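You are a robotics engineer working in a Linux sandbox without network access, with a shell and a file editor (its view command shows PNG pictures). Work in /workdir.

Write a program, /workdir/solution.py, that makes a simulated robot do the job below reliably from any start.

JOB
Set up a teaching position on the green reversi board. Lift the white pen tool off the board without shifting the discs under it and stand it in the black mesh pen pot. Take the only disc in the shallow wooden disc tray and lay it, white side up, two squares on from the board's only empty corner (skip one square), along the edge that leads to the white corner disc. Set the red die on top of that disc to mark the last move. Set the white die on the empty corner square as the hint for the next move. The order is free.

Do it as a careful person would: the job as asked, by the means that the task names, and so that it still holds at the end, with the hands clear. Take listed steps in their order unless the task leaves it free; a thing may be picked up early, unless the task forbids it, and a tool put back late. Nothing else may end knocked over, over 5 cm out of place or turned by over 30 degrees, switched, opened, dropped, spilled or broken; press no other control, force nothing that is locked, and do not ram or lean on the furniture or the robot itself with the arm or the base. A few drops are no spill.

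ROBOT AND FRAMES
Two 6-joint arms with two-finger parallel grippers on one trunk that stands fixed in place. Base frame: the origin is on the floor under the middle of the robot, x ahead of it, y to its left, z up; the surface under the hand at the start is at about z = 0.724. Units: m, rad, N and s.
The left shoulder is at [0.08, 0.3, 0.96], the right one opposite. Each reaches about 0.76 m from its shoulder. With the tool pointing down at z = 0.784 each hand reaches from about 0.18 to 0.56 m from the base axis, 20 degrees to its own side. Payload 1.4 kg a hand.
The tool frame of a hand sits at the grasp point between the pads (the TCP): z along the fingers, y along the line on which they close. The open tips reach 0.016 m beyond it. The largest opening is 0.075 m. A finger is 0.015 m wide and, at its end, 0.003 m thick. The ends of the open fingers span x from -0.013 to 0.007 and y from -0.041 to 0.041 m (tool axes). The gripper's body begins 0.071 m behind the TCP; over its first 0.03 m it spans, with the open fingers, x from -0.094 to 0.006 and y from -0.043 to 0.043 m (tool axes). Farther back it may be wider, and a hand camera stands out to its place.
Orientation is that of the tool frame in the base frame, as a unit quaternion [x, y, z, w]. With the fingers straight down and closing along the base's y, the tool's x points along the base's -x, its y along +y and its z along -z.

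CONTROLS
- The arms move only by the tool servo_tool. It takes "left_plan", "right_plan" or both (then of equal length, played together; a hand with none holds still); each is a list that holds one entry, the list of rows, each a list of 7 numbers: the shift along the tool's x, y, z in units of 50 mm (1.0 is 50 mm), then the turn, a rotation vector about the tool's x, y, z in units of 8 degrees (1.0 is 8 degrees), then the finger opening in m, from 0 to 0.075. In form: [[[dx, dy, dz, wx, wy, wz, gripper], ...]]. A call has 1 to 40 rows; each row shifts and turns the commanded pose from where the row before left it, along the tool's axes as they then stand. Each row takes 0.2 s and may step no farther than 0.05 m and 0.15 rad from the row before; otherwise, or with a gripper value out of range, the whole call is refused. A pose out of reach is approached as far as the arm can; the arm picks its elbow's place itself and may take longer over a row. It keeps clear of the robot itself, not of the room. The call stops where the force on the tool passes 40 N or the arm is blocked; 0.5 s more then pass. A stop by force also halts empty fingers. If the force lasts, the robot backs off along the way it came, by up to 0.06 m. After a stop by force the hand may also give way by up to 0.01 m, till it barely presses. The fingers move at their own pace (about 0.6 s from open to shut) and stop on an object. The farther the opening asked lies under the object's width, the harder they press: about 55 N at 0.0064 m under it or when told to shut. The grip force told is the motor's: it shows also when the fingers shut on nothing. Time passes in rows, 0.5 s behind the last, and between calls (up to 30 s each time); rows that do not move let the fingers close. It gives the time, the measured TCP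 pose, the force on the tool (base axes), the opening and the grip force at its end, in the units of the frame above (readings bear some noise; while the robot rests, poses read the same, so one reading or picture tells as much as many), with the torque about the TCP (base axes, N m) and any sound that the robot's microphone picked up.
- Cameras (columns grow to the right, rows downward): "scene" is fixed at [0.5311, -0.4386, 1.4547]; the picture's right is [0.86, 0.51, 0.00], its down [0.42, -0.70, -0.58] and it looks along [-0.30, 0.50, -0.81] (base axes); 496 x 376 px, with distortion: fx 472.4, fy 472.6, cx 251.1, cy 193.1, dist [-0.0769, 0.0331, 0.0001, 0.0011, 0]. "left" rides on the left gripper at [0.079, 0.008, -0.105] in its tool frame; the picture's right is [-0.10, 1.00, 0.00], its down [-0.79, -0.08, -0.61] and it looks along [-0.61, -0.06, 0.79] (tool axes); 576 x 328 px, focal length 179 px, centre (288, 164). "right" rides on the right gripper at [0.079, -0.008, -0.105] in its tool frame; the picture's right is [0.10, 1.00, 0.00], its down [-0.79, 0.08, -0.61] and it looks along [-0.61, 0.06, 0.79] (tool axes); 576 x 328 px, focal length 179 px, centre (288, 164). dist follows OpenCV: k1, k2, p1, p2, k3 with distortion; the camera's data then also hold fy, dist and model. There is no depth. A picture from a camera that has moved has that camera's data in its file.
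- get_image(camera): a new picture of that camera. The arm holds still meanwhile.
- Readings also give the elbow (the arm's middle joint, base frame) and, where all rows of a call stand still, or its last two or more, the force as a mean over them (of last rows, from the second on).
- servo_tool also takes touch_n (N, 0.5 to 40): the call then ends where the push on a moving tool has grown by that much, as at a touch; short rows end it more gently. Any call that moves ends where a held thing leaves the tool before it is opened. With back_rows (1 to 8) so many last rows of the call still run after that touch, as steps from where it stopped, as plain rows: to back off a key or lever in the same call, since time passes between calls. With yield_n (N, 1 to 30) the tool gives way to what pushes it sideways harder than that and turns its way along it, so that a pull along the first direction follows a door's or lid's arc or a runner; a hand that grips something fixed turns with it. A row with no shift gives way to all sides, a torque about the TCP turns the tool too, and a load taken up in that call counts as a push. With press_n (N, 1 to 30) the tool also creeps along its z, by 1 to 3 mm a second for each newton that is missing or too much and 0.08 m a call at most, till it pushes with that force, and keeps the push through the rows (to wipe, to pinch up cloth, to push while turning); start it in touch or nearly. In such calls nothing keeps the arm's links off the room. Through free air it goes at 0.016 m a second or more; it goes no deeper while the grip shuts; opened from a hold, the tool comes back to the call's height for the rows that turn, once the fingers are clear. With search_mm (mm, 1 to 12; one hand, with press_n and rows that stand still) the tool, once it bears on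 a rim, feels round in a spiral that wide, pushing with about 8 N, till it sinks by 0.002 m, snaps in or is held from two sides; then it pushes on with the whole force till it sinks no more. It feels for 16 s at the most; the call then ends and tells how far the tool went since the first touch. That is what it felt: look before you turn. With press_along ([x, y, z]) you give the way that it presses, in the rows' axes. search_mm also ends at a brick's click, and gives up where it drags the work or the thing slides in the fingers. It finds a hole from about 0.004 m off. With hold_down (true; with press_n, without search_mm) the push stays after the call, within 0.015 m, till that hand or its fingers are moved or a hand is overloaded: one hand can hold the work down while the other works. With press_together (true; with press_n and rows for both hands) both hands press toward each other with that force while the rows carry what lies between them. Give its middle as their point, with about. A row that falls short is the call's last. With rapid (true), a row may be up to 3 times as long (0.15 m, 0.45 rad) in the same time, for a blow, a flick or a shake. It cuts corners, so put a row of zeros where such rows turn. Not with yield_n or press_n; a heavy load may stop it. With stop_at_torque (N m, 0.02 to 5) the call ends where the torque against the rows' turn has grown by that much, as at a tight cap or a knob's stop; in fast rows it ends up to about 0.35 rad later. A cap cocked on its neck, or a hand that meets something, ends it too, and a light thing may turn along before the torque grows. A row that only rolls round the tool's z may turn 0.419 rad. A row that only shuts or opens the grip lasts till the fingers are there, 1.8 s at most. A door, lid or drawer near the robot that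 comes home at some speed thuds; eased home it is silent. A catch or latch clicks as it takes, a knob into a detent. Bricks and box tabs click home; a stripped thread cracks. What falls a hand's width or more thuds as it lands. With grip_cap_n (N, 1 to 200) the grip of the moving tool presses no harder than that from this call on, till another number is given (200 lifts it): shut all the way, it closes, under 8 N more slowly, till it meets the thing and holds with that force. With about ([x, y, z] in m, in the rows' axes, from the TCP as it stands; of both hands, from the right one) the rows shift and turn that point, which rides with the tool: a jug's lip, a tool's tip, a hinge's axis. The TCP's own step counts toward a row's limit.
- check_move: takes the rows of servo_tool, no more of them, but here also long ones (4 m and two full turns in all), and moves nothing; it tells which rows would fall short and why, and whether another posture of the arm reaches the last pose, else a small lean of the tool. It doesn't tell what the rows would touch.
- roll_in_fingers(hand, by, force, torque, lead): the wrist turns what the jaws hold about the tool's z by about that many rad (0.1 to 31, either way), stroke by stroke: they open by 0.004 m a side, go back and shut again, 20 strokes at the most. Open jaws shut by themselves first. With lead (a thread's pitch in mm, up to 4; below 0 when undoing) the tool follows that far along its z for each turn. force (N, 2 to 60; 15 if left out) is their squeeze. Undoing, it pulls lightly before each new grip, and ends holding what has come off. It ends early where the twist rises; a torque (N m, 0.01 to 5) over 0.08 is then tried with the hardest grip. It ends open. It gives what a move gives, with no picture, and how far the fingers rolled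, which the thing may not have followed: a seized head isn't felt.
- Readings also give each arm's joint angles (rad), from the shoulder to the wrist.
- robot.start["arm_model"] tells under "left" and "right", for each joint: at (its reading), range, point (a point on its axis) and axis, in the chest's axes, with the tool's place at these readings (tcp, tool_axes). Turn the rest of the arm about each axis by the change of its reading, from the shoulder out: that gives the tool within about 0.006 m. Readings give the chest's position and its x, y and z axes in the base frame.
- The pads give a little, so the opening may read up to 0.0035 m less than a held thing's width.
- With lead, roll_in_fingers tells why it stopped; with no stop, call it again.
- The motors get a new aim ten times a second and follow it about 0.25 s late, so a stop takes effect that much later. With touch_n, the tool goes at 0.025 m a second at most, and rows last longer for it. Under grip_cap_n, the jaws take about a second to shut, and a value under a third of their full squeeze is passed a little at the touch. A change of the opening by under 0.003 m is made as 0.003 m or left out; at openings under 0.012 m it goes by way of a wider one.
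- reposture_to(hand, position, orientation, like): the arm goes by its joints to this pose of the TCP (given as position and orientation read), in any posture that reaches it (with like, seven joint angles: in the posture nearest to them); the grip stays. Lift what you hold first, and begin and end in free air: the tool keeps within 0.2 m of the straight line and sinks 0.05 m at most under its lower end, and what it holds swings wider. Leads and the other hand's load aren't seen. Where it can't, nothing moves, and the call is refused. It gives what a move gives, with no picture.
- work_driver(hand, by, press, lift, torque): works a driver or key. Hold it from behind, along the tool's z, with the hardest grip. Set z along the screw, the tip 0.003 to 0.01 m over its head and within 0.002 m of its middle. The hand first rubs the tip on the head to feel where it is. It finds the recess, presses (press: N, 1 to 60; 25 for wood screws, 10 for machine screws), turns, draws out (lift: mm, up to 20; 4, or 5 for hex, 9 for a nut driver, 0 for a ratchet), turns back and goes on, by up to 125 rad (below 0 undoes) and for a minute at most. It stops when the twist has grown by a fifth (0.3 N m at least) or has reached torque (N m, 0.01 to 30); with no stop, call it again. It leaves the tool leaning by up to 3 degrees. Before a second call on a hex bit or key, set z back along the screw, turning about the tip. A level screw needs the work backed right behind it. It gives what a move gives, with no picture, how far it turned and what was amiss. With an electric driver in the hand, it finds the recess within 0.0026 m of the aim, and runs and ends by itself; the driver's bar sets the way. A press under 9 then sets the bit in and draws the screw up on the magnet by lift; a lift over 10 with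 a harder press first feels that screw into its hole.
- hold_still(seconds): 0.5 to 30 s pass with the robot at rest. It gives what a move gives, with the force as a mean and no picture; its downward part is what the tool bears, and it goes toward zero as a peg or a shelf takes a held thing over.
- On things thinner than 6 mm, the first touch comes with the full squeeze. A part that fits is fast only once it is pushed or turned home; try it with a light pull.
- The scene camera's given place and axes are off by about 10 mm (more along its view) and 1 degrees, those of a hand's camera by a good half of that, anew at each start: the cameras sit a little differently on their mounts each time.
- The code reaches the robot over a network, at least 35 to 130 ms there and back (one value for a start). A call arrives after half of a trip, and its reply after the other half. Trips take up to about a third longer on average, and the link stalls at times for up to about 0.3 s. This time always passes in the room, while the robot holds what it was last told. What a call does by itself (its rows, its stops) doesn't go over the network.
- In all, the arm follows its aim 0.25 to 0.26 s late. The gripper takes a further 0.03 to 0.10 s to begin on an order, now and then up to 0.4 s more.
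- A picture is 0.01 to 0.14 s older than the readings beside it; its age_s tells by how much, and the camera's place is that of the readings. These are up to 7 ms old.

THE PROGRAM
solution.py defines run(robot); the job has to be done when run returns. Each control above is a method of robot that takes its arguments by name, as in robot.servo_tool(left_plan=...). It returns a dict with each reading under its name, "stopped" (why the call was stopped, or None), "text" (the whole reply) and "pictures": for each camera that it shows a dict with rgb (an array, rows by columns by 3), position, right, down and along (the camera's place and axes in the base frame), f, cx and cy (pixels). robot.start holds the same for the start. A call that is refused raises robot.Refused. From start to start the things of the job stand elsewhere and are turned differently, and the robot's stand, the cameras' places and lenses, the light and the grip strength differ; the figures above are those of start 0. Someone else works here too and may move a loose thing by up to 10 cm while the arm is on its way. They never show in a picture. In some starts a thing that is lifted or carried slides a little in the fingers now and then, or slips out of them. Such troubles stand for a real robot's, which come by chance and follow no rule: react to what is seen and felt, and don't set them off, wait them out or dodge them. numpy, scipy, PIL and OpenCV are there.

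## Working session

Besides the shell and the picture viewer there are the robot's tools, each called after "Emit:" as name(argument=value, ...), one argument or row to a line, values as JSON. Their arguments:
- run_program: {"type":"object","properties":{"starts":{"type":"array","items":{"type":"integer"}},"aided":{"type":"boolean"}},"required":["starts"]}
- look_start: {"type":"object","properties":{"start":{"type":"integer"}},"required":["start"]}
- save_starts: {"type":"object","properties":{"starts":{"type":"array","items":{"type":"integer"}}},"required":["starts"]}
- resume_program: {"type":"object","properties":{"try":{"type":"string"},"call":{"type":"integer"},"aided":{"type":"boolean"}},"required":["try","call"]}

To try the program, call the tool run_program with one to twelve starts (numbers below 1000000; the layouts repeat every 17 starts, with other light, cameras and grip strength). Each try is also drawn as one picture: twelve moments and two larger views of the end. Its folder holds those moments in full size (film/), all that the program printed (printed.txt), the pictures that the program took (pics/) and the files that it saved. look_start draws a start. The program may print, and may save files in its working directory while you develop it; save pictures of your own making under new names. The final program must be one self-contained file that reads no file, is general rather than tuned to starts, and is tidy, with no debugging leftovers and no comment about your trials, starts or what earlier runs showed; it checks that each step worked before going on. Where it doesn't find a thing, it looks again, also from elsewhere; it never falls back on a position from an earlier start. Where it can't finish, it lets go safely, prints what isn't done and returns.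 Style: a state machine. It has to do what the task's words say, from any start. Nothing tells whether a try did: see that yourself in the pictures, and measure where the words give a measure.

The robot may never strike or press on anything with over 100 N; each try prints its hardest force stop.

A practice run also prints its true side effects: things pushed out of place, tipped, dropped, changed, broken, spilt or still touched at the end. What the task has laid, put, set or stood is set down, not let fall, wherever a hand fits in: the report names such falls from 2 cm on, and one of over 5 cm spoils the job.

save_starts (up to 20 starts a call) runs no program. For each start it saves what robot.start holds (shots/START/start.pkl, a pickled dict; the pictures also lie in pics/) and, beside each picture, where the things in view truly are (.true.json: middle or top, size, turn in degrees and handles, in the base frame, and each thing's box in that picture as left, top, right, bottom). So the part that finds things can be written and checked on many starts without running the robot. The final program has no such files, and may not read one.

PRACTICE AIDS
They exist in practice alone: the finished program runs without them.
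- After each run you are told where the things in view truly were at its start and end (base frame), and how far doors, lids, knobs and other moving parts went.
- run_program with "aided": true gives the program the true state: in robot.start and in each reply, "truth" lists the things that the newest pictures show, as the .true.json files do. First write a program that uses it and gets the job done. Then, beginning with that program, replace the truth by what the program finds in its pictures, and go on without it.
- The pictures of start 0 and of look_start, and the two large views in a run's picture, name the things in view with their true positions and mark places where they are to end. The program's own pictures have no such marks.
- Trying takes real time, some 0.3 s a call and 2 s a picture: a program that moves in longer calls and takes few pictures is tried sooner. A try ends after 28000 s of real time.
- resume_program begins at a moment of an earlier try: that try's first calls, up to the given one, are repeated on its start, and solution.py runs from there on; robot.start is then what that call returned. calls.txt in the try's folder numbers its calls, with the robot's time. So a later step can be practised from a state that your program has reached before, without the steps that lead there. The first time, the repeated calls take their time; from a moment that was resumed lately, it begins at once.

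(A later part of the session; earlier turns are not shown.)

```bash
cd /workdir && cat src/g1_room.py src/g2_see.py
```

```text
# ---------------------------------------------------------------- planning

class Room:
    """Height maps of what the hands have to keep clear of and of what may overhang; snags are poses that failed."""

    CELL, CORNER, SHAPE = 0.003, np.array([0.1, -0.6]), (440, 250)
    LEVELS = np.r_[np.arange(0, 0.05, 0.004), np.arange(0.05, 0.21, 0.01)]

    def __init__(self, table, solids, clutter, overhangs, snags):
        height = np.zeros(self.SHAPE, np.float32)
        for solid in sorted(solids, key=lambda solid: solid[:, 2].max()):
            fill(height, (solid[:, :2] - self.CORNER) / self.CELL, solid[:, 2].max() - table)
        self.table, self.height, self.snags = table, np.maximum(height, clutter), snags
        self.overhangs = cv2.dilate(overhangs, np.ones((5, 5)))

    def gaps(self):
        return np.stack([cv2.distanceTransform(np.uint8(self.height <= level + 0.001), cv2.DIST_L2, 5)
                         for level in self.LEVELS[:-1]], -1).clip(0, 100) * self.CELL

    def cells(self, points):
        cells = np.clip(np.round((points[:, :2] - self.CORNER) / self.CELL), 0, np.array(self.SHAPE[::-1]) - 1)
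        return tuple(cells.astype(int).T[::-1])

    def hides(self, view, pixels, height):
        """Whether something stands between the camera and what these pixels see at that height."""
        levels = self.LEVELS[self.table + self.LEVELS > height + 0.002]
        return np.any([self.height[self.cells(view.ground(pixels, self.table + level))] > level
                       for level in levels[self.table + levels < view.pose[2, 3]]], 0)

    def clearance(self, points, floor=0.0):
        """The points' distances from all that rises above the floor's height."""
        tops = self.table + self.LEVELS[1:]
        use = tops > floor + 0.0045
        return np.hypot(self.gaps[self.cells(points)][:, use], np.maximum(points[:, 2:] - tops[use], 0)).min(1)

    def freedom(self, pose, opening, floor):
        """A hand's clearance, open and as it closes, in multiples of what it should have; the fingertips need least."""
        local = np.vstack([hand_points(opening), hand_points(max(opening - SPARE, 0))])
        points = transform(pose, local)
        above = np.where(local[:, 2] < -0.04, points[:, 2] - floor, 1)
        return (np.minimum(self.clearance(points, floor), above) / (0.0056 - 0.1 * local[:, 2])).min()

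    def overhung(self, points):
        """The share of these points that lies where something may overhang."""
        return np.mean(points[:, 2] < self.table + self.overhangs[self.cells(points)])

    def risk(self, pose, opening):
        share = self.overhung(transform(pose, hand_points(opening)))
        offsets = (np.r_[apart(snag, pose) / 0.02, rotvec(inverse(snag) @ pose) / 0.6] for snag in self.snags)
        return 6 * np.sqrt(share) + 2 * sum(np.exp(-offset @ offset) for offset in offsets)


def tips_at(point, axes, opening):
    """The tool's pose with its fingertips round a point and their lowest corner level with it."""
    fingers = np.vstack([finger(side, opening)[:2] for side in (-1, 1)]).reshape(-1, 3)
    position = point - axes @ PINCH
    position[2] = point[2] - (fingers @ axes[2]).min()
    return frame(axes, position)


def rate(arm, room, pose, opening, floor, cost=0.0):
    """How good a pose is to work in; None if it can't be had."""
    freedom = room.freedom(pose, opening, floor)
    ease = arm.ease(pose) if freedom > 0.4 else -1
    if ease > 0.02:
        ease = min(ease, arm.ease(shifted(pose, HOVER * UP)))
    if ease < 0.02:
        return None
    turn = np.angle(np.exp(1j * (yaw_of(pose @ twist([0, 0, 0, 0, 0, np.pi])) - arm.bearing(pose[:3, 3]))))
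    return -1 / min(freedom, 2.5) - 0.08 / min(ease, 0.4) - 0.05 * turn ** 2 - room.risk(pose, opening) - cost


def pinched(tool, pose, thing):
    """A thing's pose in the tool frame once the pads have centred it and laid themselves flat on it."""
    local = inverse(tool) @ pose
    middle, axis = thing.height / 2 * UP, local[:3, 2]
    if thing is THINGS["pen"]:
        middle[0], axis = transform(inverse(local), PINCH)[0], local[:3, 0]
    axes = rotation(np.cross(axis, unit(axis * [1, 0, 1]))) @ local[:3, :3]
    return frame(axes, transform(local, middle) * [1, 0, 1] - axes @ middle)


def release_options(arm, room, target, thing, in_hand):
    ahead = -inverse(in_hand)[:3, 0]
    for turn in np.radians(np.arange(-100, 101, 20)):
        yaw = arm.bearing(target) + turn - np.arctan2(ahead[1], ahead[0])
        pose = upright(target, yaw) @ inverse(in_hand)
        yield rate(arm, room, pose, thing.width + 0.012, target[2]), pose


def plan_release(arm, world, name, in_hand):
    choice = best(release_options(arm, world.room(name), world.target(name), THINGS[name], in_hand))
    if choice is None:
        raise Trouble(f"the {name}'s place is out of reach")
    return choice[1]


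def grasp_options(arms, world, name, pitches, turns, rolls=(0,), lifts=(0,)):
    """For each arm and pitch, the best grasp from which the thing can also be set down level."""
    thing, room, pose = THINGS[name], world.room(name), world.where[name]
    opening = thing.width + SPARE
    for arm, pitch in itertools.product(arms, np.radians(pitches)):
        takes = []
        for turn, roll, lift in itertools.product(np.radians(turns), np.radians(rolls), lifts):
            axes = tool_axes(yaw_of(pose) + turn, pitch, roll)
            grasp = tips_at(pose[:3, 3] + (thing.gap + lift) * UP, axes, opening)
            cost = 2 * abs(roll) + 100 * lift + 0.6 * (name != "disc") * abs(np.sin(2 * turn))
            takes.append((rate(arm, room, grasp, opening, pose[2, 3] + lift, cost), grasp))
        take = best(takes)
        leave = take and best(release_options(arm, room, world.target(name), thing, pinched(take[1], pose, thing)))
        if leave:
            yield take[0] + leave[0] - 2 * (pitch - 0.3) ** 2, (arm, take[1])


def pen_grasp_options(arm, world, pitches, rolls=(0,), offsets=(0,)):
    """Grasps about a spot just ahead of the pen's middle, with the hand's back toward its point."""
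    room, pose, opening = world.room("pen"), world.where["pen"], PEN_WIDTH + SPARE
    for pitch, roll, skew, offset in itertools.product(*map(np.radians, (pitches, rolls, (0, -15, 15))), offsets):
        axes = tool_axes(yaw_of(pose) + np.pi + skew, pitch, roll)
        grasp = tips_at(transform(pose, [0.012 + offset, 0, THINGS["pen"].gap]), axes, opening)
        cost = abs(pitch - 0.08) + 2 * abs(roll) + 8 * abs(skew) + 30 * abs(offset)
        yield rate(arm, room, grasp, opening, pose[2, 3], cost), (arm, grasp)


def plan_grasp(arms, world, name):
    """The arm and the tool's pose that take a thing best, or None. Odd grasps are tried where plain ones are poor."""
    pitches, rolls = (6, 14, 20, 26, 32, 38), range(-24, 25, 8)
    if name == "disc":
        choice = best(grasp_options(arms.values(), world, name, pitches, range(0, 360, 20)))
    elif name == "pen":
        choice = best(pen_grasp_options(arms["right"], world, (-3, 5, 12, 20, 28)))
        if choice is None or choice[0] < -2:
            choice = best(pen_grasp_options(arms["right"], world, (-3, *pitches), rolls, (-0.012, 0, 0.012, 0.024)))
    else:
        choice = best(grasp_options(arms.values(), world, name, pitches, range(0, 360, 90), rolls))
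        if choice is None or choice[0] < -3.2:
            choice = best(grasp_options(arms.values(), world, name, (0, *pitches, 46), range(0, 360, 15), rolls,
                                        (0, DISC_HEIGHT)))
    return choice and choice[1]


def plan_slide(arms, room, top, shift):
    """The arm, the pose of its shut fingers on a thing's top, and the shift by which they draw it along; or None."""
    options = []
    for arm, turn, pitch in itertools.product(arms.values(), np.radians(range(-80, 81, 20)), (0.05, 0.25, 0.45)):
        touch = tips_at(top, tool_axes(arm.bearing(top) + turn, pitch), 0)
        ratings = [rate(arm, room, each, 0, top[2], pitch / 2) for each in (touch, shifted(touch, shift))]
        options.append((None if None in ratings else sum(ratings), (arm, touch, shift)))
    choice = best(options)
    return choice and choice[1]


def plan_way_out(arms, world, name):
    """The slide that draws a thing which leaves the fingers no room into the open, or None."""
    room, foot, shifts = world.room(name), world.where[name][:3, 3], circle(0.028, 0)
    shift = shifts[np.argmax(sum(room.clearance(foot + share * shifts, foot[2]) for share in (0.5, 1)))]
    return plan_slide(arms, room, foot + THINGS[name].height * UP, shift)


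def pen_upright(position, lean, spin):
    """The pen with its point down; lean is a rotation vector, position is its middle."""
    axes = rotation(lean) @ rotation(spin * UP) @ rotation([0, np.pi / 2, 0])
    return frame(axes, position - axes @ (PEN_HEIGHT / 2 * UP))


def plan_hand_over(giver, taker, world, in_hand):
    """The giver's pose with the pen's tail up, well in from the table's edge, and the taker's in the pen's frame."""
    room, edge, hand = world.room("pen"), world.board.solid()[:, 0].min(), hand_points(HAND_OVER_OPENING)
    grasps, options = [], []
    for quarter in range(4):
        axes = rotation([quarter * np.pi / 2, 0, 0]) @ rotation([0, np.pi / 2 - 0.4, 0])
        grasps.append(frame(axes, [0.02 - PEN_HALF, 0, PEN_HEIGHT / 2] - axes @ PINCH))
    for x, y, height, yaw, pitch in itertools.product((0.34, 0.38, 0.42, 0.46), (-0.03, 0.05), (0.13, 0.16),
                                                      (0.8, 1.2, 1.57), (1.3, 1.55)):
        offer = frame(tool_axes(yaw, pitch), [x, y, world.board.table + height])
        clear = room.clearance(transform(offer, np.vstack([hand, transform(in_hand, PEN_POINT)]))).min()
        ease = giver.ease(offer) if clear > 0.02 else -1
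        if ease < 0.05:
            continue
        for grasp in grasps:
            take = offer @ in_hand @ grasp
            gap = cdist(transform(offer, hand), transform(take, hand)).min()
            both = min(ease, taker.ease(take), taker.ease(shifted(take, 0.06 * UP))) if gap > 0.02 else -1
            if both > 0.05:
                rating = 2 * min(both, 0.4) + 10 * min(gap, 0.04) + 4 * min(x - edge, 0.1) - take[2, 2] - 2 * height
                options.append((rating, (offer, grasp)))
    if not options:
        raise Trouble("the hands can't meet")
    return best(options)[1]


def plan_stand(arm, world, in_hand, stands):
    """The pen's best pose among these (rating, foot, direction of its tail)."""
    room, options = world.room("pen"), []
    for (rating, foot, up), spin in itertools.product(stands, np.radians(np.arange(0, 360, 30))):
        pen = pen_upright(foot + PEN_HALF * up, np.arccos(up[2]) * unit(np.cross(UP, up)), spin)
        tool = pen @ inverse(in_hand)
        freedom = room.freedom(tool, PEN_WIDTH + 0.03, world.board.table)
        ease = min(arm.ease(tool), arm.ease(shifted(tool, 0.13 * up))) if freedom > 0.4 else -1
        if ease > 0.05:
            options.append((rating - 1 / min(freedom, 2.5) + 2 * min(ease, 0.3), pen))
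    if not options:
        raise Trouble("the pen can't be set down")
    return best(options)[1]


def stands_in_pot(world):
    """Stands on the pot's floor that are clear of the pencil and lean the way the pen will rest."""
    steps, stands = np.linspace(0, 1, 12)[:, None], []
    for foot, mouth in itertools.product(circle(0.019, POT_FLOOR, 16), circle(0.02, POT_HEIGHT, 16)):
        way = (mouth - foot) * [1, 1, 0]
        if not 0.012 < np.linalg.norm(way) < 0.032:
            continue
        rest = next(spot for spot in mouth + np.arange(0, 0.04, 0.001)[:, None] * unit(way)
                    if np.linalg.norm(spot[:2]) > POT_RADIUS - PEN_WIDTH / 2)
        swept = np.vstack([foot + steps * (top - foot) for top in (mouth, rest)])
        clearance = cdist(swept, world.pencil).min(initial=0.025)
        stands.append((100 * clearance, world.where["pot"][:3, 3] + foot, unit(mouth - foot)))
    return sorted(stands, key=lambda stand: -stand[0])[:8]


def stands_on_table(world, table):
    """Stands from which the pen sinks on to a free stretch amid these points of the table; the flatter, the better."""
    room, stands = world.room("pen"), []
    for middle, way in itertools.product(table[::7], circle(1, 0, 8)):
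        stretch = middle + np.linspace(-PEN_HALF, PEN_HALF, 12)[:, None] * way
        if cdist(stretch, table).min(1).max() < 0.01:
            stands.append((100 * room.clearance(stretch).min(), stretch[0], way))
    return [(rating - rise, foot, unit(way + rise * UP))
            for rating, foot, way in sorted(stands, key=lambda stand: -stand[0])[:16] for rise in (0.6, 1.2)]


# ---------------------------------------------------------------- seeing

class Sighting:
    """The pixels round a shape in one picture: where they show its colour and where they lack it."""

    def __init__(self, view, shape, pose, evidence, room):
        self.view, self.shape = view, shape
        middle = shape.face.mean(0) * [1, 1, 0]
        half = abs(shape.points - middle).max(0)[:2] + 0.014 + 0.1 * shape.width
        corners = view.project(transform(pose, middle + box(half, shape.height)))
        rows, columns = np.nonzero(fill(np.zeros(view.size[::-1], np.uint8), corners, 1))
        self.stride = int(np.sqrt(len(rows) / 2500)) + 1
        self.pixels = np.c_[columns, rows][(rows % self.stride == 0) & (columns % self.stride == 0)]
        free = ~room.hides(view, self.pixels, pose[2, 3] + shape.face[:, 2].max()) if len(self.pixels) else 0
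        self.shows, self.lacks = (image[self.pixels[:, 1], self.pixels[:, 0]] * free for image in evidence)
        outline = cv2.convexHull(np.float32(view.project(transform(pose, shape.face))))
        self.area = cv2.contourArea(outline) / self.stride ** 2 + 8
        self.margin = 1.5 + min(0.4 * shape.width, 0.012) * view.scale(pose[:3, 3])

    def outside(self, pose, solids):
        return np.min([beyond(self.view.project(transform(pose, solid)), self.pixels) for solid in solids], 0)

    def score(self, pose):
        face, parts = (np.clip(0.5 - self.outside(pose, solids) / (self.stride + 0.5), 0, 1)
                       for solids in ([self.shape.face], self.shape.parts))
        return (parts @ self.shows - face @ self.lacks) / self.area

    def verdict(self, pose):
        """The share of the face that is in sight, and by how much it has more of the colour than its surround."""
        gap, seen = self.outside(pose, self.shape.parts), self.shows + self.lacks
        face, ring = self.outside(pose, [self.shape.face]) < -0.5, (gap > 1.5) & (gap < self.margin)
        filled, spilt = (self.shows[zone].sum() / (seen[zone].sum() + 1) for zone in (face, ring))
        return seen[face].sum() / self.area, filled - spilt


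def fit_shape(shape, sightings, guess, turns):
    """The pose in the plane of the guess that fits the pictures best, starting from each of these turns."""
    scale = np.array([0.005, 0.005, min(0.4, 0.012 / shape.length)])[:2 + (len(shape.yaws) > 1)]
    middle = upright(shape.face.mean(0))

    def moved(change, turn):
        x, y, yaw = np.r_[change * scale, 0][:3]
        return guess @ middle @ upright([x, y, 0], yaw + turn) @ inverse(middle)

    def cost(change, turn):
        return 0.002 * change @ change - sum(sighting.score(moved(change, turn)) for sighting in sightings)

    def descend(turn):
        change = np.zeros(len(scale))
        for size in (1.0, -0.6):
            simplex = change + size * np.vstack([0 * scale, np.eye(len(scale))])
            change = minimize(cost, change, (turn,), "Nelder-Mead",
                              options={"initial_simplex": simplex, "xatol": 0.04, "fatol": 1, "maxfev": 150}).x
        return -cost(change, turn), moved(change, turn)

    return best(map(descend, turns))[1]


def stands_out(views, colour, points):
    """How much more of a colour these points show than their surround, in all pictures but the most telling."""
    shows, seen = [], 0
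    for view in views:
        shade, pixels = view.colours[colour], view.project(points)
        visible = sample(np.float32(~view.hidden), pixels)
        shows.append(visible * sample(shade - blur(shade, 0.014 * view.scale(points.reshape(-1, 3)[0])), pixels))
        seen = seen + visible
    return (np.sum(shows, 0) - np.max(shows, 0)) / np.maximum(seen - 1, 1.5)


def doubt(points):
    """Things of the job lie within reach, so what looks like one far away is likely something else."""
    return 2.5 * np.maximum(np.linalg.norm(points[..., :2], axis=-1) - WORK_RADIUS, 0)


class World:
    """What lies where on the table."""

    STEP = 0.002
    PLANE = lattice(np.arange(0.15, 0.75, STEP), np.arange(-0.55, 0.6, STEP), [0]).reshape(300, -1, 3)

    def __init__(self, board, snags=()):
        self.board, self.snags, self.where, self.placed = board, snags, {}, set()
        self.clutter = self.overhangs = np.zeros(Room.SHAPE)
        self.corner, self.square = board.targets()
        self.pencil = self.pen_end = np.zeros((0, 3))  # points, from the pot's foot
        self.pen_brought_to = None  # the pot's pose at that time

    def target(self, name):
        if name == "red die":
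            return self.where["disc"][:3, 3] + DISC_HEIGHT * UP
        return transform(self.board.pose, Board.CELLS[self.square if name == "disc" else self.corner])

    def in_place(self, name):
        if name == "pen":
            return len(self.pen_end) > 0
        if name not in self.where or name == "red die" and not self.in_place("disc"):
            return False
        tolerance = THINGS[name].tolerance + 0.002 * (name in self.placed)
        return np.linalg.norm(self.where[name][:3, 3] - self.target(name)) < tolerance

    def missing(self):
        return {"tray", "pot", *THINGS} - self.where.keys() - ({"pen"} if len(self.pen_end) else set())

    def solids(self, name):
        return [transform(self.where[name], part) for part in SHAPES[name].parts]

    def room(self, without):
        board = self.board
        slab = [box([BOARD_HALF] * 2, 0)] + walls(np.full(2, BOARD_HALF), BOARD_HALF - 4.03 * SQUARE, BOARD_RIM)
        solids = [transform(board.pose, solid) for solid in slab] + board.discs()
        for name in self.where.keys() - {without}:
            parts = walls(TRAY_HALF, TRAY_WALL, TRAY_HEIGHT) if name == "tray" else SHAPES[name].parts
            solids += [transform(self.where[name], part) for part in parts]
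        if "pot" in self.where and without != "pot":
            solids += [self.where["pot"][:3, 3] + point + box([0.005] * 2, 0.005)
                       for point in np.vstack([self.pencil, self.pen_end])]
        return Room(board.table, solids, self.clutter, self.overhangs, self.snags)

    def on_board(self, points):
        return abs(transform(inverse(self.board.pose), points)[..., :2]).max(-1) < BOARD_HALF

    def grounded(self, name, pose):
        """The pose, set down on what lies under it."""
        point, height = pose[:3, 3], self.board.table
        if self.on_board(point):
            discs = self.board.discs() + (self.solids("disc") if name != "disc" and "disc" in self.where else [])
            nearest = min(np.linalg.norm((disc.mean(0) - point)[:2]) for disc in discs)
            height = self.board.top + DISC_HEIGHT * (name == "pen" or nearest < DISC_RADIUS)
        elif name in THINGS and "tray" in self.where:
            height += TRAY_FLOOR * (abs(transform(inverse(self.where["tray"]), point)[:2]) < TRAY_HALF).all()
        return shifted(pose, (height - point[2]) * UP)

    def evidence(self, name, view):
        """Where a picture shows a thing's colour, unless another thing accounts for that, and where it doesn't."""
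        colour = SHAPES[name].colour
        others = [other for other in self.where if other != name and SHAPES[other].colour == colour]
        alike = view.silhouette([solid for other in others for solid in self.solids(other)], 1)
        if name in self.where:
            alike &= ~view.silhouette(self.solids(name), 2)
        if colour == "white":
            alike |= view.silhouette(self.board.discs(white_only=name == "pen"), 1)
        elif colour == "black":
            alike |= view.silhouette([self.board.solid()], 1)
        shade = view.colours[colour]
        return shade * ~(view.hidden | alike), (1 - shade) * ~view.hidden

    def candidates(self, name, views):
        """The poses at which a thing's face stands out most from its surround."""
        shape = SHAPES[name]
        level = self.board.table + 0.002 + shape.face[:, 2].mean() + BOARD_HEIGHT * self.on_board(self.PLANE)
        plane = self.PLANE + level[..., None] * UP
        shows, lacks = sum(sample(np.dstack(self.evidence(name, view)), view.project(plane))
                           for view in views).transpose(2, 0, 1)
        shade, margin = (shows + 0.1) / (shows + lacks + 0.4), min(0.5 * shape.width, 0.014)
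        span = int((shape.length * 0.7 + 2 * margin) / self.STEP)
        window, matches = lattice(*[np.arange(-span, span + 1) * self.STEP] * 2, [0]), []
        for yaw in shape.yaws:
            local = (window @ rotation(yaw * UP))[:, :2]
            face = beyond(shape.face[:, :2], local) < 0
            gap = np.min([beyond(part[:, :2], local) for part in shape.parts], 0)
            ring = (gap > 0.003) & (gap < 0.003 + margin)
            kernel = np.float32(face / face.sum() - ring / ring.sum()).reshape(2 * span + 1, -1)
            matches.append(cv2.filter2D(shade, -1, kernel))
        match, yaws = (np.max(matches, 0) - doubt(plane)).ravel(), shape.yaws[np.argmax(matches, 0)].ravel()
        points = plane.reshape(-1, 3)
        for _ in range(3):
            peak = match.argmax()
            yield upright(points[peak], yaws[peak])
            match[np.linalg.norm(points - points[peak], axis=1) < shape.length] = -1

    def fit(self, name, views, guess, turns=(0,), sights=0.4):
        """How convincing the best pose near a guess is if it should be in sight that often, and that pose."""
        shape, room = SHAPES[name], self.room(name)
        sightings = [Sighting(view, shape, guess, self.evidence(name, view), room) for view in views]
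        sightings = [sighting for sighting in sightings if (sighting.shows + sighting.lacks).sum() > 10]
        if not sightings:
            return 0, guess
        pose = fit_shape(shape, sightings, guess, turns)
        shares, contrasts = np.array([sighting.verdict(pose) for sighting in sightings]).T
        return shares @ contrasts / max(shares.sum(), sights) - doubt(pose[:3, 3]), pose

    def locate(self, name, views):
        """Finds a thing near its last place, or else anywhere; it is forgotten if the pictures don't show it."""
        shape, quality, pose = SHAPES[name], 0, self.where.pop(name, None)
        if pose is not None:
            quality, pose = self.fit(name, views, self.grounded(name, pose), shape.twins, 0.6)
        if quality < shape.contrast:
            quality, pose = best(self.fit(name, views, self.grounded(name, guess), shape.twins, 1.4)
                                 for guess in self.candidates(name, views))
        if quality >= shape.contrast:
            self.where[name] = self.fit(name, views, self.grounded(name, pose), shape.twins)[1]

    def look_closer(self, name, view):
        """A thing's pose by a picture from close by, or None if it isn't where it was."""
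        quality, pose = self.fit(name, [view], self.where[name], SHAPES[name].twins)
        if quality < 0.6 * SHAPES[name].contrast:
            return None
        self.where[name] = self.grounded(name, pose)
        return self.where[name]

    def look_into_pot(self, views):
        """Finds the pot, the pencil in it and, if the pen was brought there, its white end above the rim."""
        self.pen_end = self.pen_end[:0]
        self.locate("pot", views)
        if "pot" not in self.where:
            return
        pot, bearings = self.where["pot"][:3, 3], np.radians(np.arange(0, 360, 6))
        rods = np.array([pencil_line(foot, top) for foot in bearings[::2] for top in bearings])
        quality, rod = best(zip(stands_out(views, "green", pot + rods).mean(1), rods))
        if quality > 0.15:
            self.pencil = rod
        if self.pen_brought_to is None or apart(self.where["pot"], self.pen_brought_to) > 0.11:
            return
        spots = lattice(*[np.arange(-0.054, 0.055, 0.003)] * 2, np.arange(POT_HEIGHT + 0.015, 0.137, 0.003))
        spots = spots[np.linalg.norm(spots[:, :2], axis=1) < 0.054]
        quality, spot = best(zip(stands_out(views, "white", pot + spots), spots))
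        if quality > 0.35:
            self.pen_end = spot + circle(0.012, 0.01, 8)

    def carve(self, views):
        """Finds what else stands on the table: columns through which the pictures show no wood."""
        rise, (rows, columns) = 0.012, Room.SHAPE
        levels = np.arange(0, 0.15, rise)
        cells = lattice(range(0, columns, 2), range(0, rows, 2), [0]) * Room.CELL + [*Room.CORNER, self.board.table]
        known = [self.board.solid()] + [solid for name in self.where for solid in self.solids(name)]
        bare = covered = 0
        for view in views:
            pixels = view.project(cells.reshape(columns // 2, rows // 2, 1, 3) + levels[:, None] * UP)
            telling = ~(view.hidden | view.silhouette(known, 3))
            bare = bare + sample(view.colours["wood"] * telling, pixels)
            covered = covered + sample((1 - view.colours["wood"]) * telling, pixels)
        behind_table = np.cumsum((bare[..., 0] > 1.5) & (covered[..., 0] < 0.3), 0) > 8
        solid = (covered > 2 * bare + 1.2) & behind_table[..., None]
        tops = [(solid * np.cumprod(solid | (levels < gap), 2) * (levels + rise)).max(2).T for gap in (0, 0.05)]
        self.clutter, self.overhangs = (np.kron(top * (top > 0.02), np.ones((2, 2))) for top in tops)

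    def recognise(self, views, held):
        self.clutter = np.zeros(Room.SHAPE)
        self.look_into_pot(views)
        for name in SHAPES:
            if name not in (held, "pot") and not (name == "pen" and self.in_place(name)):
                self.locate(name, views)
        self.placed = {name for name in THINGS if self.in_place(name)}
        self.carve(views)
```

```bash
cd /workdir && cat src/f_things.py src/h_job.py
```

```text
# ---------------------------------------------------------------- things

class Shape:
    """How a thing looks: its face shows its colour, its other parts may. Its frame lies on its underside.

    It is searched at these yaws, is easily mistaken for itself turned by the twins, and counts as
    found from that contrast with its surround on.
    """

    def __init__(self, colour, face, parts, contrast, yaws=(0,), twins=(0,)):
        self.colour, self.face, self.parts, self.contrast = colour, face, parts, contrast
        self.yaws, self.twins, self.points = np.radians(yaws), np.radians(twins), np.vstack(parts)
        self.length, self.width, self.height = np.ptp(self.points, axis=0)


class Thing(Shape):
    """A thing to be moved.

    The fingertips keep that gap from its support, it has to end within that tolerance of its
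    target, and a corner or a part that stands out may widen the grip by that bulge.
    """

    def __init__(self, *looks, gap, tolerance=0.0, bulge=0.0):
        super().__init__(*looks)
        self.gap, self.tolerance, self.bulge = gap, tolerance, bulge

    def held_by(self, arm):
        return arm.grip == 0 and -0.008 < arm.opening - self.width < 0.002 + self.bulge


def lid(solid):
    return solid[solid[:, 2] == solid[:, 2].max()]


def walls(half, thickness, height):
    """The four walls of a flat box."""
    return [box(half * (1 - axis) + thickness / 2 * axis, height) + side * np.r_[(half - thickness / 2) * axis, 0]
            for axis in np.eye(2) for side in (-1, 1)]


DISC = np.vstack([circle(DISC_RADIUS, 0), circle(DISC_RADIUS, DISC_HEIGHT)])
CUBE = np.vstack([lattice(*np.outer(DIE / 2 - 0.0017 * (1 - axis), [-1, 1])) for axis in np.eye(3)]) + DIE / 2 * UP
PEN_BODY = lattice([-PEN_HALF, 0.029], [-PEN_WIDTH / 2, PEN_WIDTH / 2], [0, PEN_HEIGHT])
PEN_POINT = np.vstack([lattice([0.029, 0.046], [-PEN_WIDTH / 2, PEN_WIDTH / 2], [0, PEN_HEIGHT]),
                       lattice([PEN_HALF], [-0.002, 0.002], [0.0035, 0.0075])])
POT = np.vstack([circle(POT_FOOT_RADIUS, 0), circle(POT_RADIUS, POT_HEIGHT)])
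TRAY = box(TRAY_HALF, TRAY_HEIGHT)
BOTTLE = np.vstack([circle(BOTTLE_RADIUS, z) for z in (0, BOTTLE_HEIGHT - 0.009)] + [circle(0.01, BOTTLE_HEIGHT)])
DIE_TOP = lid(box([0.007, 0.007], DIE))
THINGS = {
    "disc": Thing("white", lid(DISC), [DISC], 0.65, gap=0.0003, tolerance=0.005),
    "red die": Thing("red", CUBE, [CUBE], 0.4, (0, 30, 60), (0, 35), gap=0.0025, tolerance=0.008, bulge=0.005),
    "white die": Thing("white", DIE_TOP, [CUBE], 0.58, (0, 30, 60), (0, 35), gap=0.0025, tolerance=0.008, bulge=0.005),
    "pen": Thing("white", lid(PEN_BODY), [PEN_BODY, PEN_POINT], 0.7, range(0, 180, 6), (0, 180), gap=0.0035,
                 bulge=PEN_SCREW),
}
SHAPES = {
    "tray": Shape("amber", TRAY, [TRAY], 0.45, range(0, 180, 10)),
    "pot": Shape("black", circle(POT_FOOT_RADIUS, POT_FLOOR), [POT], 0.6),
    "bottle": Shape("white", circle(0.014, BOTTLE_HEIGHT - 0.003), [BOTTLE], 0.65),
    **{name: THINGS[name] for name in ("red die", "pen", "disc", "white die")},
}


def pencil_line(foot, top):
    """Points along a pencil that leans from one bearing on the pot's floor over another on its rim."""
    foot = POT_FLOOR * UP + (POT_FOOT_RADIUS - 0.004) * heading(foot)
    rim = POT_HEIGHT * UP + (POT_RADIUS - 0.006) * heading(top)
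    return foot + np.linspace(0, PENCIL_LENGTH, 24)[:, None] * unit(rim - foot)


# ---------------------------------------------------------------- the job

class Job:
    """The state machine: each state is a method that returns the next state."""

    def __init__(self, robot):
        self.rig = Rig(robot)
        self.left, self.right = self.rig.arms["left"], self.rig.arms["right"]
        self.tries, self.open_steps = dict.fromkeys(THINGS, 0), list(THINGS)
        self.world = self.name = self.arm = self.grasp = self.in_hand = self.carry_on = None
        self.setbacks, self.repairs, self.snags, self.outlooks = 0, 0, [], itertools.cycle(BOARD_VIEWS)

    def run(self):
        state, remedies = self.find_board, iter([self.recover] * TROUBLES + [self.give_up] * 2)
        while state is not None:
            try:
                state = state()
            except (Trouble, LookupError, TypeError, ValueError, cv2.error) as trouble:  # also from odd pictures
                print(f"Trouble: {trouble}.")
                state = next(remedies, None)
        print("Not done: " + ", ".join(self.open_steps) + "." if self.open_steps else "The position is set up.")

    # ------------------------------------------------------------ ways

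    @property
    def table(self):
        return self.rig.board.table if self.rig.board else TABLE_GUESS

    def holds(self, arm):
        return self.in_hand is not None and arm is self.arm

    def travel(self, arm, goal, least=0.003):
        """Goes to a pose by the lowest way that is well clear, else by the best one with at least that clearance."""
        room, points, options = self.world and self.world.where and self.world.room(None), hand_points(arm.opening), []
        if self.holds(arm):
            points = np.vstack([points, transform(self.in_hand, THINGS[self.name].points)])
        for height in self.table + np.array((0, 0.07, 0.1, 0.14, 0.19, 0.25, 0.3) if room else (0.22, 0.18, 0)):
            rise, descent = arm.climb(arm.pose, height), arm.climb(goal, height)[::-1] or [goal]
            whole = arm.path(rise + descent + [goal], 0.03)
            if whole is None:
                continue
            across = arm.path(rise + descent, 0.03)[len(arm.path(rise[:1], 0.03)) - 1:]
            swept = np.vstack([transform(reading @ arm.departure(joints, arm.error), points)
                               for reading, joints in across])
            clearance, overhung = (room.clearance(swept).min(), room.overhung(swept)) if room else (1, 0)
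            if clearance > 0.016 and not overhung:
                return self.rig.follow(arm, whole)
            if clearance >= least:
                options.append((min(clearance, 0.016) - overhung + 0.001 * height, whole))
        if not options:
            self.snags.append(goal)
            raise Trouble(f"the {arm.name} hand has no clear way")
        return self.rig.follow(arm, best(options)[1])

    def park(self, arm):
        side, (height, pitch) = np.sign(arm.points[0, 1]), (0.3, 0.35) if self.holds(arm) else (0.26, 0.05)
        spot = np.r_[arm.points[0, :2], self.table + height] + 0.22 * heading(0.4 * side)
        if np.linalg.norm(arm.pose[:3, 3] - spot) > 0.05:
            self.travel(arm, frame(tool_axes(0.2 * side, pitch), spot), least=0)

    def park_both(self):
        for arm in sorted((self.right, self.left), key=self.holds):
            self.park(arm)

    def reach(self, arm, goal):
        """Goes to a pose with the other arm out of the way."""
        self.park(self.left if arm is self.right else self.right)
        self.travel(arm, goal)

    def look_at(self, arm, target, turn=0.0, pitch=0.12, roll=0.0, distance=0.24):
        """A picture of the hand's camera, taken toward a point from the nearest pose within reach."""
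        for lean in np.arange(pitch, 0.9, 0.12):
            axes = tool_axes(arm.bearing(target) + turn, lean, roll)
            pose = frame(axes, target + axes[:, 2] * distance / axes[2, 2])
            if arm.ease(pose) > 0.05:
                self.reach(arm, pose)
                break
        return self.rig.look(arm.name)

    def overview(self, name, bearing, distance):
        arm = self.rig.arms[name]
        return self.look_at(arm, np.r_[arm.points[0, :2], self.table] + distance * heading(bearing))

    def look_at_board(self, arm):
        middle, side = self.rig.board.pose[:3, 3], np.sign(arm.points[0, 1])
        target = middle - 0.12 * heading(arm.bearing(middle))
        return [self.look_at(arm, target, side * turn, *rest) for turn, *rest in CALIBRATION_VIEWS]

    def look_around(self):
        """Takes pictures from more and more places until all things are found."""
        self.park_both()
        scenes, views, held = self.rig.scene_views(), [], self.name if self.in_hand is not None else None
        outlooks = [outlook for outlook in SURVEY_VIEWS if not self.holds(self.rig.arms[outlook[0]])]
        for count, outlook in enumerate(outlooks, 1):
            views.append(self.overview(*outlook))
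            if count >= (3 if self.world.placed else 4) or count == len(outlooks):
                misfits = [view for view in views if not view.fitted]
                if 2 * len(misfits) >= len(views) and any(map(self.rig.board.follow, misfits)):
                    raise Trouble("the board has moved")
                self.world.recognise(scenes + views, held)
                if self.world.missing() <= {held}:
                    break

    def lower(self, goal, heights, way=UP, arm=None):
        """Comes down in steps, since each step corrects the one before."""
        arm = arm or self.arm
        for height in heights:
            stop = shifted(goal, height * way)
            self.rig.move(arm, stop, step=0.01)
            if np.linalg.norm((arm.pose - stop)[:3, 3]) > 0.01:
                self.snags.append(goal)
                raise Trouble(f"something is in the {arm.name} hand's way")

    def touch_down(self, goal, heights, way=UP):
        """Comes down until the held thing stands, which is early if it has slid in the fingers."""
        for height in heights:
            stop = shifted(goal, height * way)
            self.rig.move(self.arm, stop, step=0.01)
            if self.arm.pose[2, 3] > stop[2, 3] + 0.005:
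                break

    def check_hold(self, arm=None):
        arm = arm or self.arm
        if not THINGS[self.name].held_by(arm):
            self.snags.append(arm.pose)
            raise Trouble(f"the {self.name} isn't in the {arm.name} hand")

    def let_go(self, spare, rise):
        """Opens the hand and draws it up."""
        arm = self.arm
        self.rig.set_grip(arm, max(arm.opening, THINGS[self.name].width) + spare)
        self.in_hand = None
        self.rig.move(arm, shifted(arm.pose, 0.012 * UP), shifted(arm.pose, rise * UP), step=0.01)

    def aim(self):
        """Corrects the grasp by a close look; False if the thing lies too differently for that."""
        before = self.world.where[self.name]
        now = self.world.look_closer(self.name, self.rig.look(self.arm.name))
        if now is None:
            self.snags.append(self.grasp)
            raise Trouble(f"the {self.name} isn't where it was")
        change = untwist(inverse(before) @ now)
        self.grasp = now @ inverse(before) @ self.grasp
        return np.linalg.norm(change[:3]) < 0.01 and abs(change[5]) < 0.3

    # ------------------------------------------------------------ states

    def find_board(self):
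        """Begins afresh, each time with a look from another place."""
        rig, outlook = self.rig, next(self.outlooks)
        rig.forget()
        self.park_both()
        scene = rig.look("scene")
        view = self.overview(*outlook) if outlook else scene
        rig.board = Board.find(view)
        if rig.board is None:
            raise Trouble("the board isn't in view")
        rig.board.note(view)
        return functools.partial(self.calibrate, scene)

    def calibrate(self, scene):
        """Learns from the board's grid where the hands and cameras truly are."""
        rig, board, pictures = self.rig, self.rig.board, {}
        for arm in (self.right, self.left):
            views, side = self.look_at_board(arm), np.sign(arm.points[0, 1])
            fitted = [view for view in views if view.fitted]
            for view in fitted:
                board.note(view)
            bearings = [0.9, 0.5, 0.0, 0.7, 1.1, 0.25]
            while len(fitted) < 3 or not arm.learn_fingertips(views):
                if len(fitted) < 3 or not bearings:
                    raise Trouble(f"the {arm.name} hand's camera can't be calibrated")
                views.append(self.overview(arm.name, side * bearings.pop(0), 0.42))
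            pictures[arm.name] = fitted
        if board.targets() is None:
            raise Trouble("the board's corners aren't clear")
        board.note_homes(pictures["left"] + pictures["right"])
        rig.bare_table = board.table_beside(pictures["left"] + pictures["right"])
        viewpoint = board.viewpoint(scene)
        if viewpoint is not None:
            rig.scene_pose = scene.pose = board.pose @ viewpoint
            pictures["scene"] = [scene]
        rig.whites = {camera: board.white_in(views) for camera, views in pictures.items()}
        self.world = World(board, self.snags)
        return self.survey

    def survey(self):
        """Looks at the whole table and chooses the open step that has been tried least."""
        world = self.world
        self.look_around()
        self.open_steps = [name for name in THINGS if name not in world.placed]
        ready = [name for name in self.open_steps if name in world.where and self.tries[name] < TRIES
                 and {"red die": "disc" in world.placed, "pen": "pot" in world.where}.get(name, True)]
        if not ready:
            return self.tidy if self.repairs and "pen" in world.placed else self.finish
        self.name = min(ready, key=lambda name: self.tries[name] // 2)
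        self.tries[self.name] += 1
        return self.approach

    def approach(self):
        """Goes above the thing until a look from there finds it where it is expected."""
        for _ in range(4):
            plan = plan_grasp(self.rig.arms, self.world, self.name)
            if plan is None and self.name != "pen":
                plan = plan_way_out(self.rig.arms, self.world, self.name)
            if plan is None:
                raise Trouble(f"the {self.name} is out of reach")
            self.arm, self.grasp, *shift = plan
            self.reach(self.arm, shifted(self.grasp, HOVER * UP))
            self.rig.set_grip(self.arm, THINGS[self.name].width + SPARE)
            if self.aim():
                self.lower(self.grasp, (0.024,))
                if self.aim():
                    return functools.partial(self.slide, *shift) if shift else self.pick
        raise Trouble(f"the {self.name} doesn't stay in its place")

    def slide(self, shift):
        """Draws a thing along, pressing lightly on its top."""
        arm = self.arm
        self.rig.set_grip(arm, 0.0)
        self.lower(self.grasp, (0.011, 0.004, -0.003))
        self.rig.rub(arm, shift)
        self.rig.move(arm, shifted(arm.pose, 0.002 * UP), shifted(arm.pose, HOVER * UP), step=0.008)
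        self.rig.set_grip(arm, THINGS[self.name].width + SPARE)
        return self.survey

    def pick(self):
        arm = self.arm
        self.lower(self.grasp, (0.011, 0.004, 0))
        self.rig.settle(arm, self.grasp, 0.0015, 5)
        self.rig.set_grip(arm, 0.0)
        self.check_hold()
        self.in_hand = pinched(arm.pose, self.world.where.pop(self.name), THINGS[self.name])
        self.carry_on, self.setbacks = self.hand_over if self.name == "pen" else self.place, 0
        self.rig.move(arm, shifted(self.grasp, 0.01 * UP), shifted(self.grasp, HOVER * UP), step=0.008)
        self.check_hold()
        return self.carry_on

    def place(self):
        arm, world = self.arm, self.world
        goal = plan_release(arm, world, self.name, self.in_hand)
        self.reach(arm, shifted(goal, HOVER * UP))
        self.check_hold()
        views = [self.rig.look(arm.name)]
        self.lower(goal, (0.018,))
        views.append(self.rig.look(arm.name))
        if not any(view.fitted for view in views) and not self.setbacks:
            raise Trouble("the board isn't where it was")
        self.lower(goal, (0.008,))
        if self.name == "disc":
            held = arm.pose @ self.in_hand
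            quality, seen = world.fit("disc", [self.rig.look(arm.name)], held)
            if quality > 0.8 and apart(seen, held) > 0.0035:
                self.in_hand, goal = inverse(arm.pose) @ seen, shifted(goal, (held - seen)[:3, 3])
                self.lower(goal, (0.008,))
        self.lower(goal, (0.003, -0.0005))
        self.rig.settle(arm, goal)
        self.check_hold()
        world.where[self.name] = world.grounded(self.name, arm.pose @ self.in_hand)
        self.let_go(0.012, HOVER)
        return self.survey

    def hand_over(self):
        """The right hand turns the pen's tail up, and the left hand takes it from above."""
        giver, taker = self.right, self.left
        offer, grasp = plan_hand_over(giver, taker, self.world, self.in_hand)
        self.reach(giver, offer)
        self.rig.settle(giver, offer)
        self.check_hold()
        self.rig.set_grip(taker, HAND_OVER_OPENING)
        pen = giver.pose @ self.in_hand
        back = -pen[:3, 0]
        self.travel(taker, shifted(pen @ grasp, 0.06 * back))
        self.lower(pen @ grasp, (0.035, 0.015, 0.005, 0), back, taker)
        self.check_hold()
        self.rig.set_grip(taker, 0.0)
        self.check_hold(taker)
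        self.arm, self.in_hand, self.carry_on = taker, pinched(taker.pose, pen, THINGS["pen"]), self.insert
        self.rig.set_grip(giver, HAND_OVER_OPENING)
        self.rig.move(giver, giver.pose @ twist([0, 0, -0.06, 0, 0, 0]), step=0.015)
        self.check_hold()
        return self.insert

    def insert(self):
        """Dips the pen's point into the middle of the pot's mouth, then stands it beside the pencil."""
        arm, world = self.arm, self.world
        if "pot" not in world.where:
            raise Trouble("the pot isn't in view")
        pot = world.where["pot"]
        pen = plan_stand(arm, world, self.in_hand, stands_in_pot(world))
        goal, back = pen @ inverse(self.in_hand), -pen[:3, 0]
        at_mouth = transform(pen, [PEN_HALF - POT_HEIGHT, 0, PEN_HEIGHT / 2])
        centred = shifted(goal, (pot[:3, 3] - at_mouth) * [0.8, 0.8, 0])
        self.reach(arm, shifted(centred, 0.13 * back))
        quality, seen = world.fit("pot", self.rig.scene_views() + [self.rig.look(arm.name)], pot)
        if quality < 0.45 or apart(seen, pot) > 0.012:
            raise Trouble("the pot isn't where it was")
        self.lower(centred, (0.11, 0.095, 0.08), back)
        world.pen_brought_to = pot
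        self.lower(goal, (0.065, 0.045, 0.025), back)
        self.touch_down(goal, (0.015, 0.006, -0.002), back)
        self.check_hold()
        self.let_go(0.03, 0.07)
        return self.survey

    def tidy(self):
        """Finds a disc that a falling thing has knocked aside, to draw it back to where it lay."""
        rig, self.repairs = self.rig, self.repairs - 1
        views = [view for arm in (self.right, self.left) for view in self.look_at_board(arm)]
        for top, way in rig.board.strays([view for view in views if view.fitted])[:4]:
            plan = plan_slide(rig.arms, self.world.room(None), top, way)
            if plan is None:
                continue
            self.arm, touch, _ = plan
            self.reach(self.arm, shifted(touch, HOVER * UP))
            rig.set_grip(self.arm, WIDE_OPEN)
            view = rig.look(self.arm.name)
            for seen, shift in rig.board.strays([view]):
                if view.fitted and np.linalg.norm(seen - top) < 0.006:
                    self.grasp = shifted(touch, seen - top)
                    return functools.partial(self.slide, shift)
        self.repairs = 0
        return self.survey

    def put_back(self):
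        """Sets the held thing down where it came from, or else on a free spot."""
        if self.carry_on == self.insert:
            stands = stands_on_table(self.world, self.rig.bare_table)
            self.grasp = plan_stand(self.arm, self.world, self.in_hand, stands) @ inverse(self.in_hand)
        self.reach(self.arm, shifted(self.grasp, HOVER * UP))
        self.touch_down(self.grasp, (0.024, 0.016, 0.008, 0.003, 0))
        self.let_go(0.012, HOVER)
        return self.survey

    def back_off(self):
        """Opens a hand that has missed or lost its thing, and draws empty hands back from the work."""
        if self.in_hand is not None and not THINGS[self.name].held_by(self.arm):
            self.in_hand, self.repairs = None, REPAIRS
        for arm in (self.left, self.right):
            if self.holds(arm):
                continue
            if arm.grip == 0:
                self.rig.set_grip(arm, min(max(arm.opening, 0.016) + 0.016, WIDE_OPEN))
            back = UP if arm.pose[2, 2] < -0.5 else -arm.pose[:3, 2]
            path = arm.path([shifted(arm.pose, 0.05 * back)], 0.012)
            if path and arm.pose[2, 3] < self.table + 0.25:
                self.rig.follow(arm, path)

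    def recover(self):
        self.back_off()
        if self.in_hand is None:
            return self.survey if self.world else self.find_board
        self.setbacks += 1
        if self.setbacks > (5 if self.carry_on == self.insert else 2):  # a pen laid aside is hard to take again
            return self.put_back
        self.look_around()
        return self.carry_on

    def give_up(self):
        self.back_off()
        if self.in_hand is not None:
            self.put_back()
        return self.finish

    def finish(self):
        self.park_both()


def run(robot):
    Job(robot).run()
```

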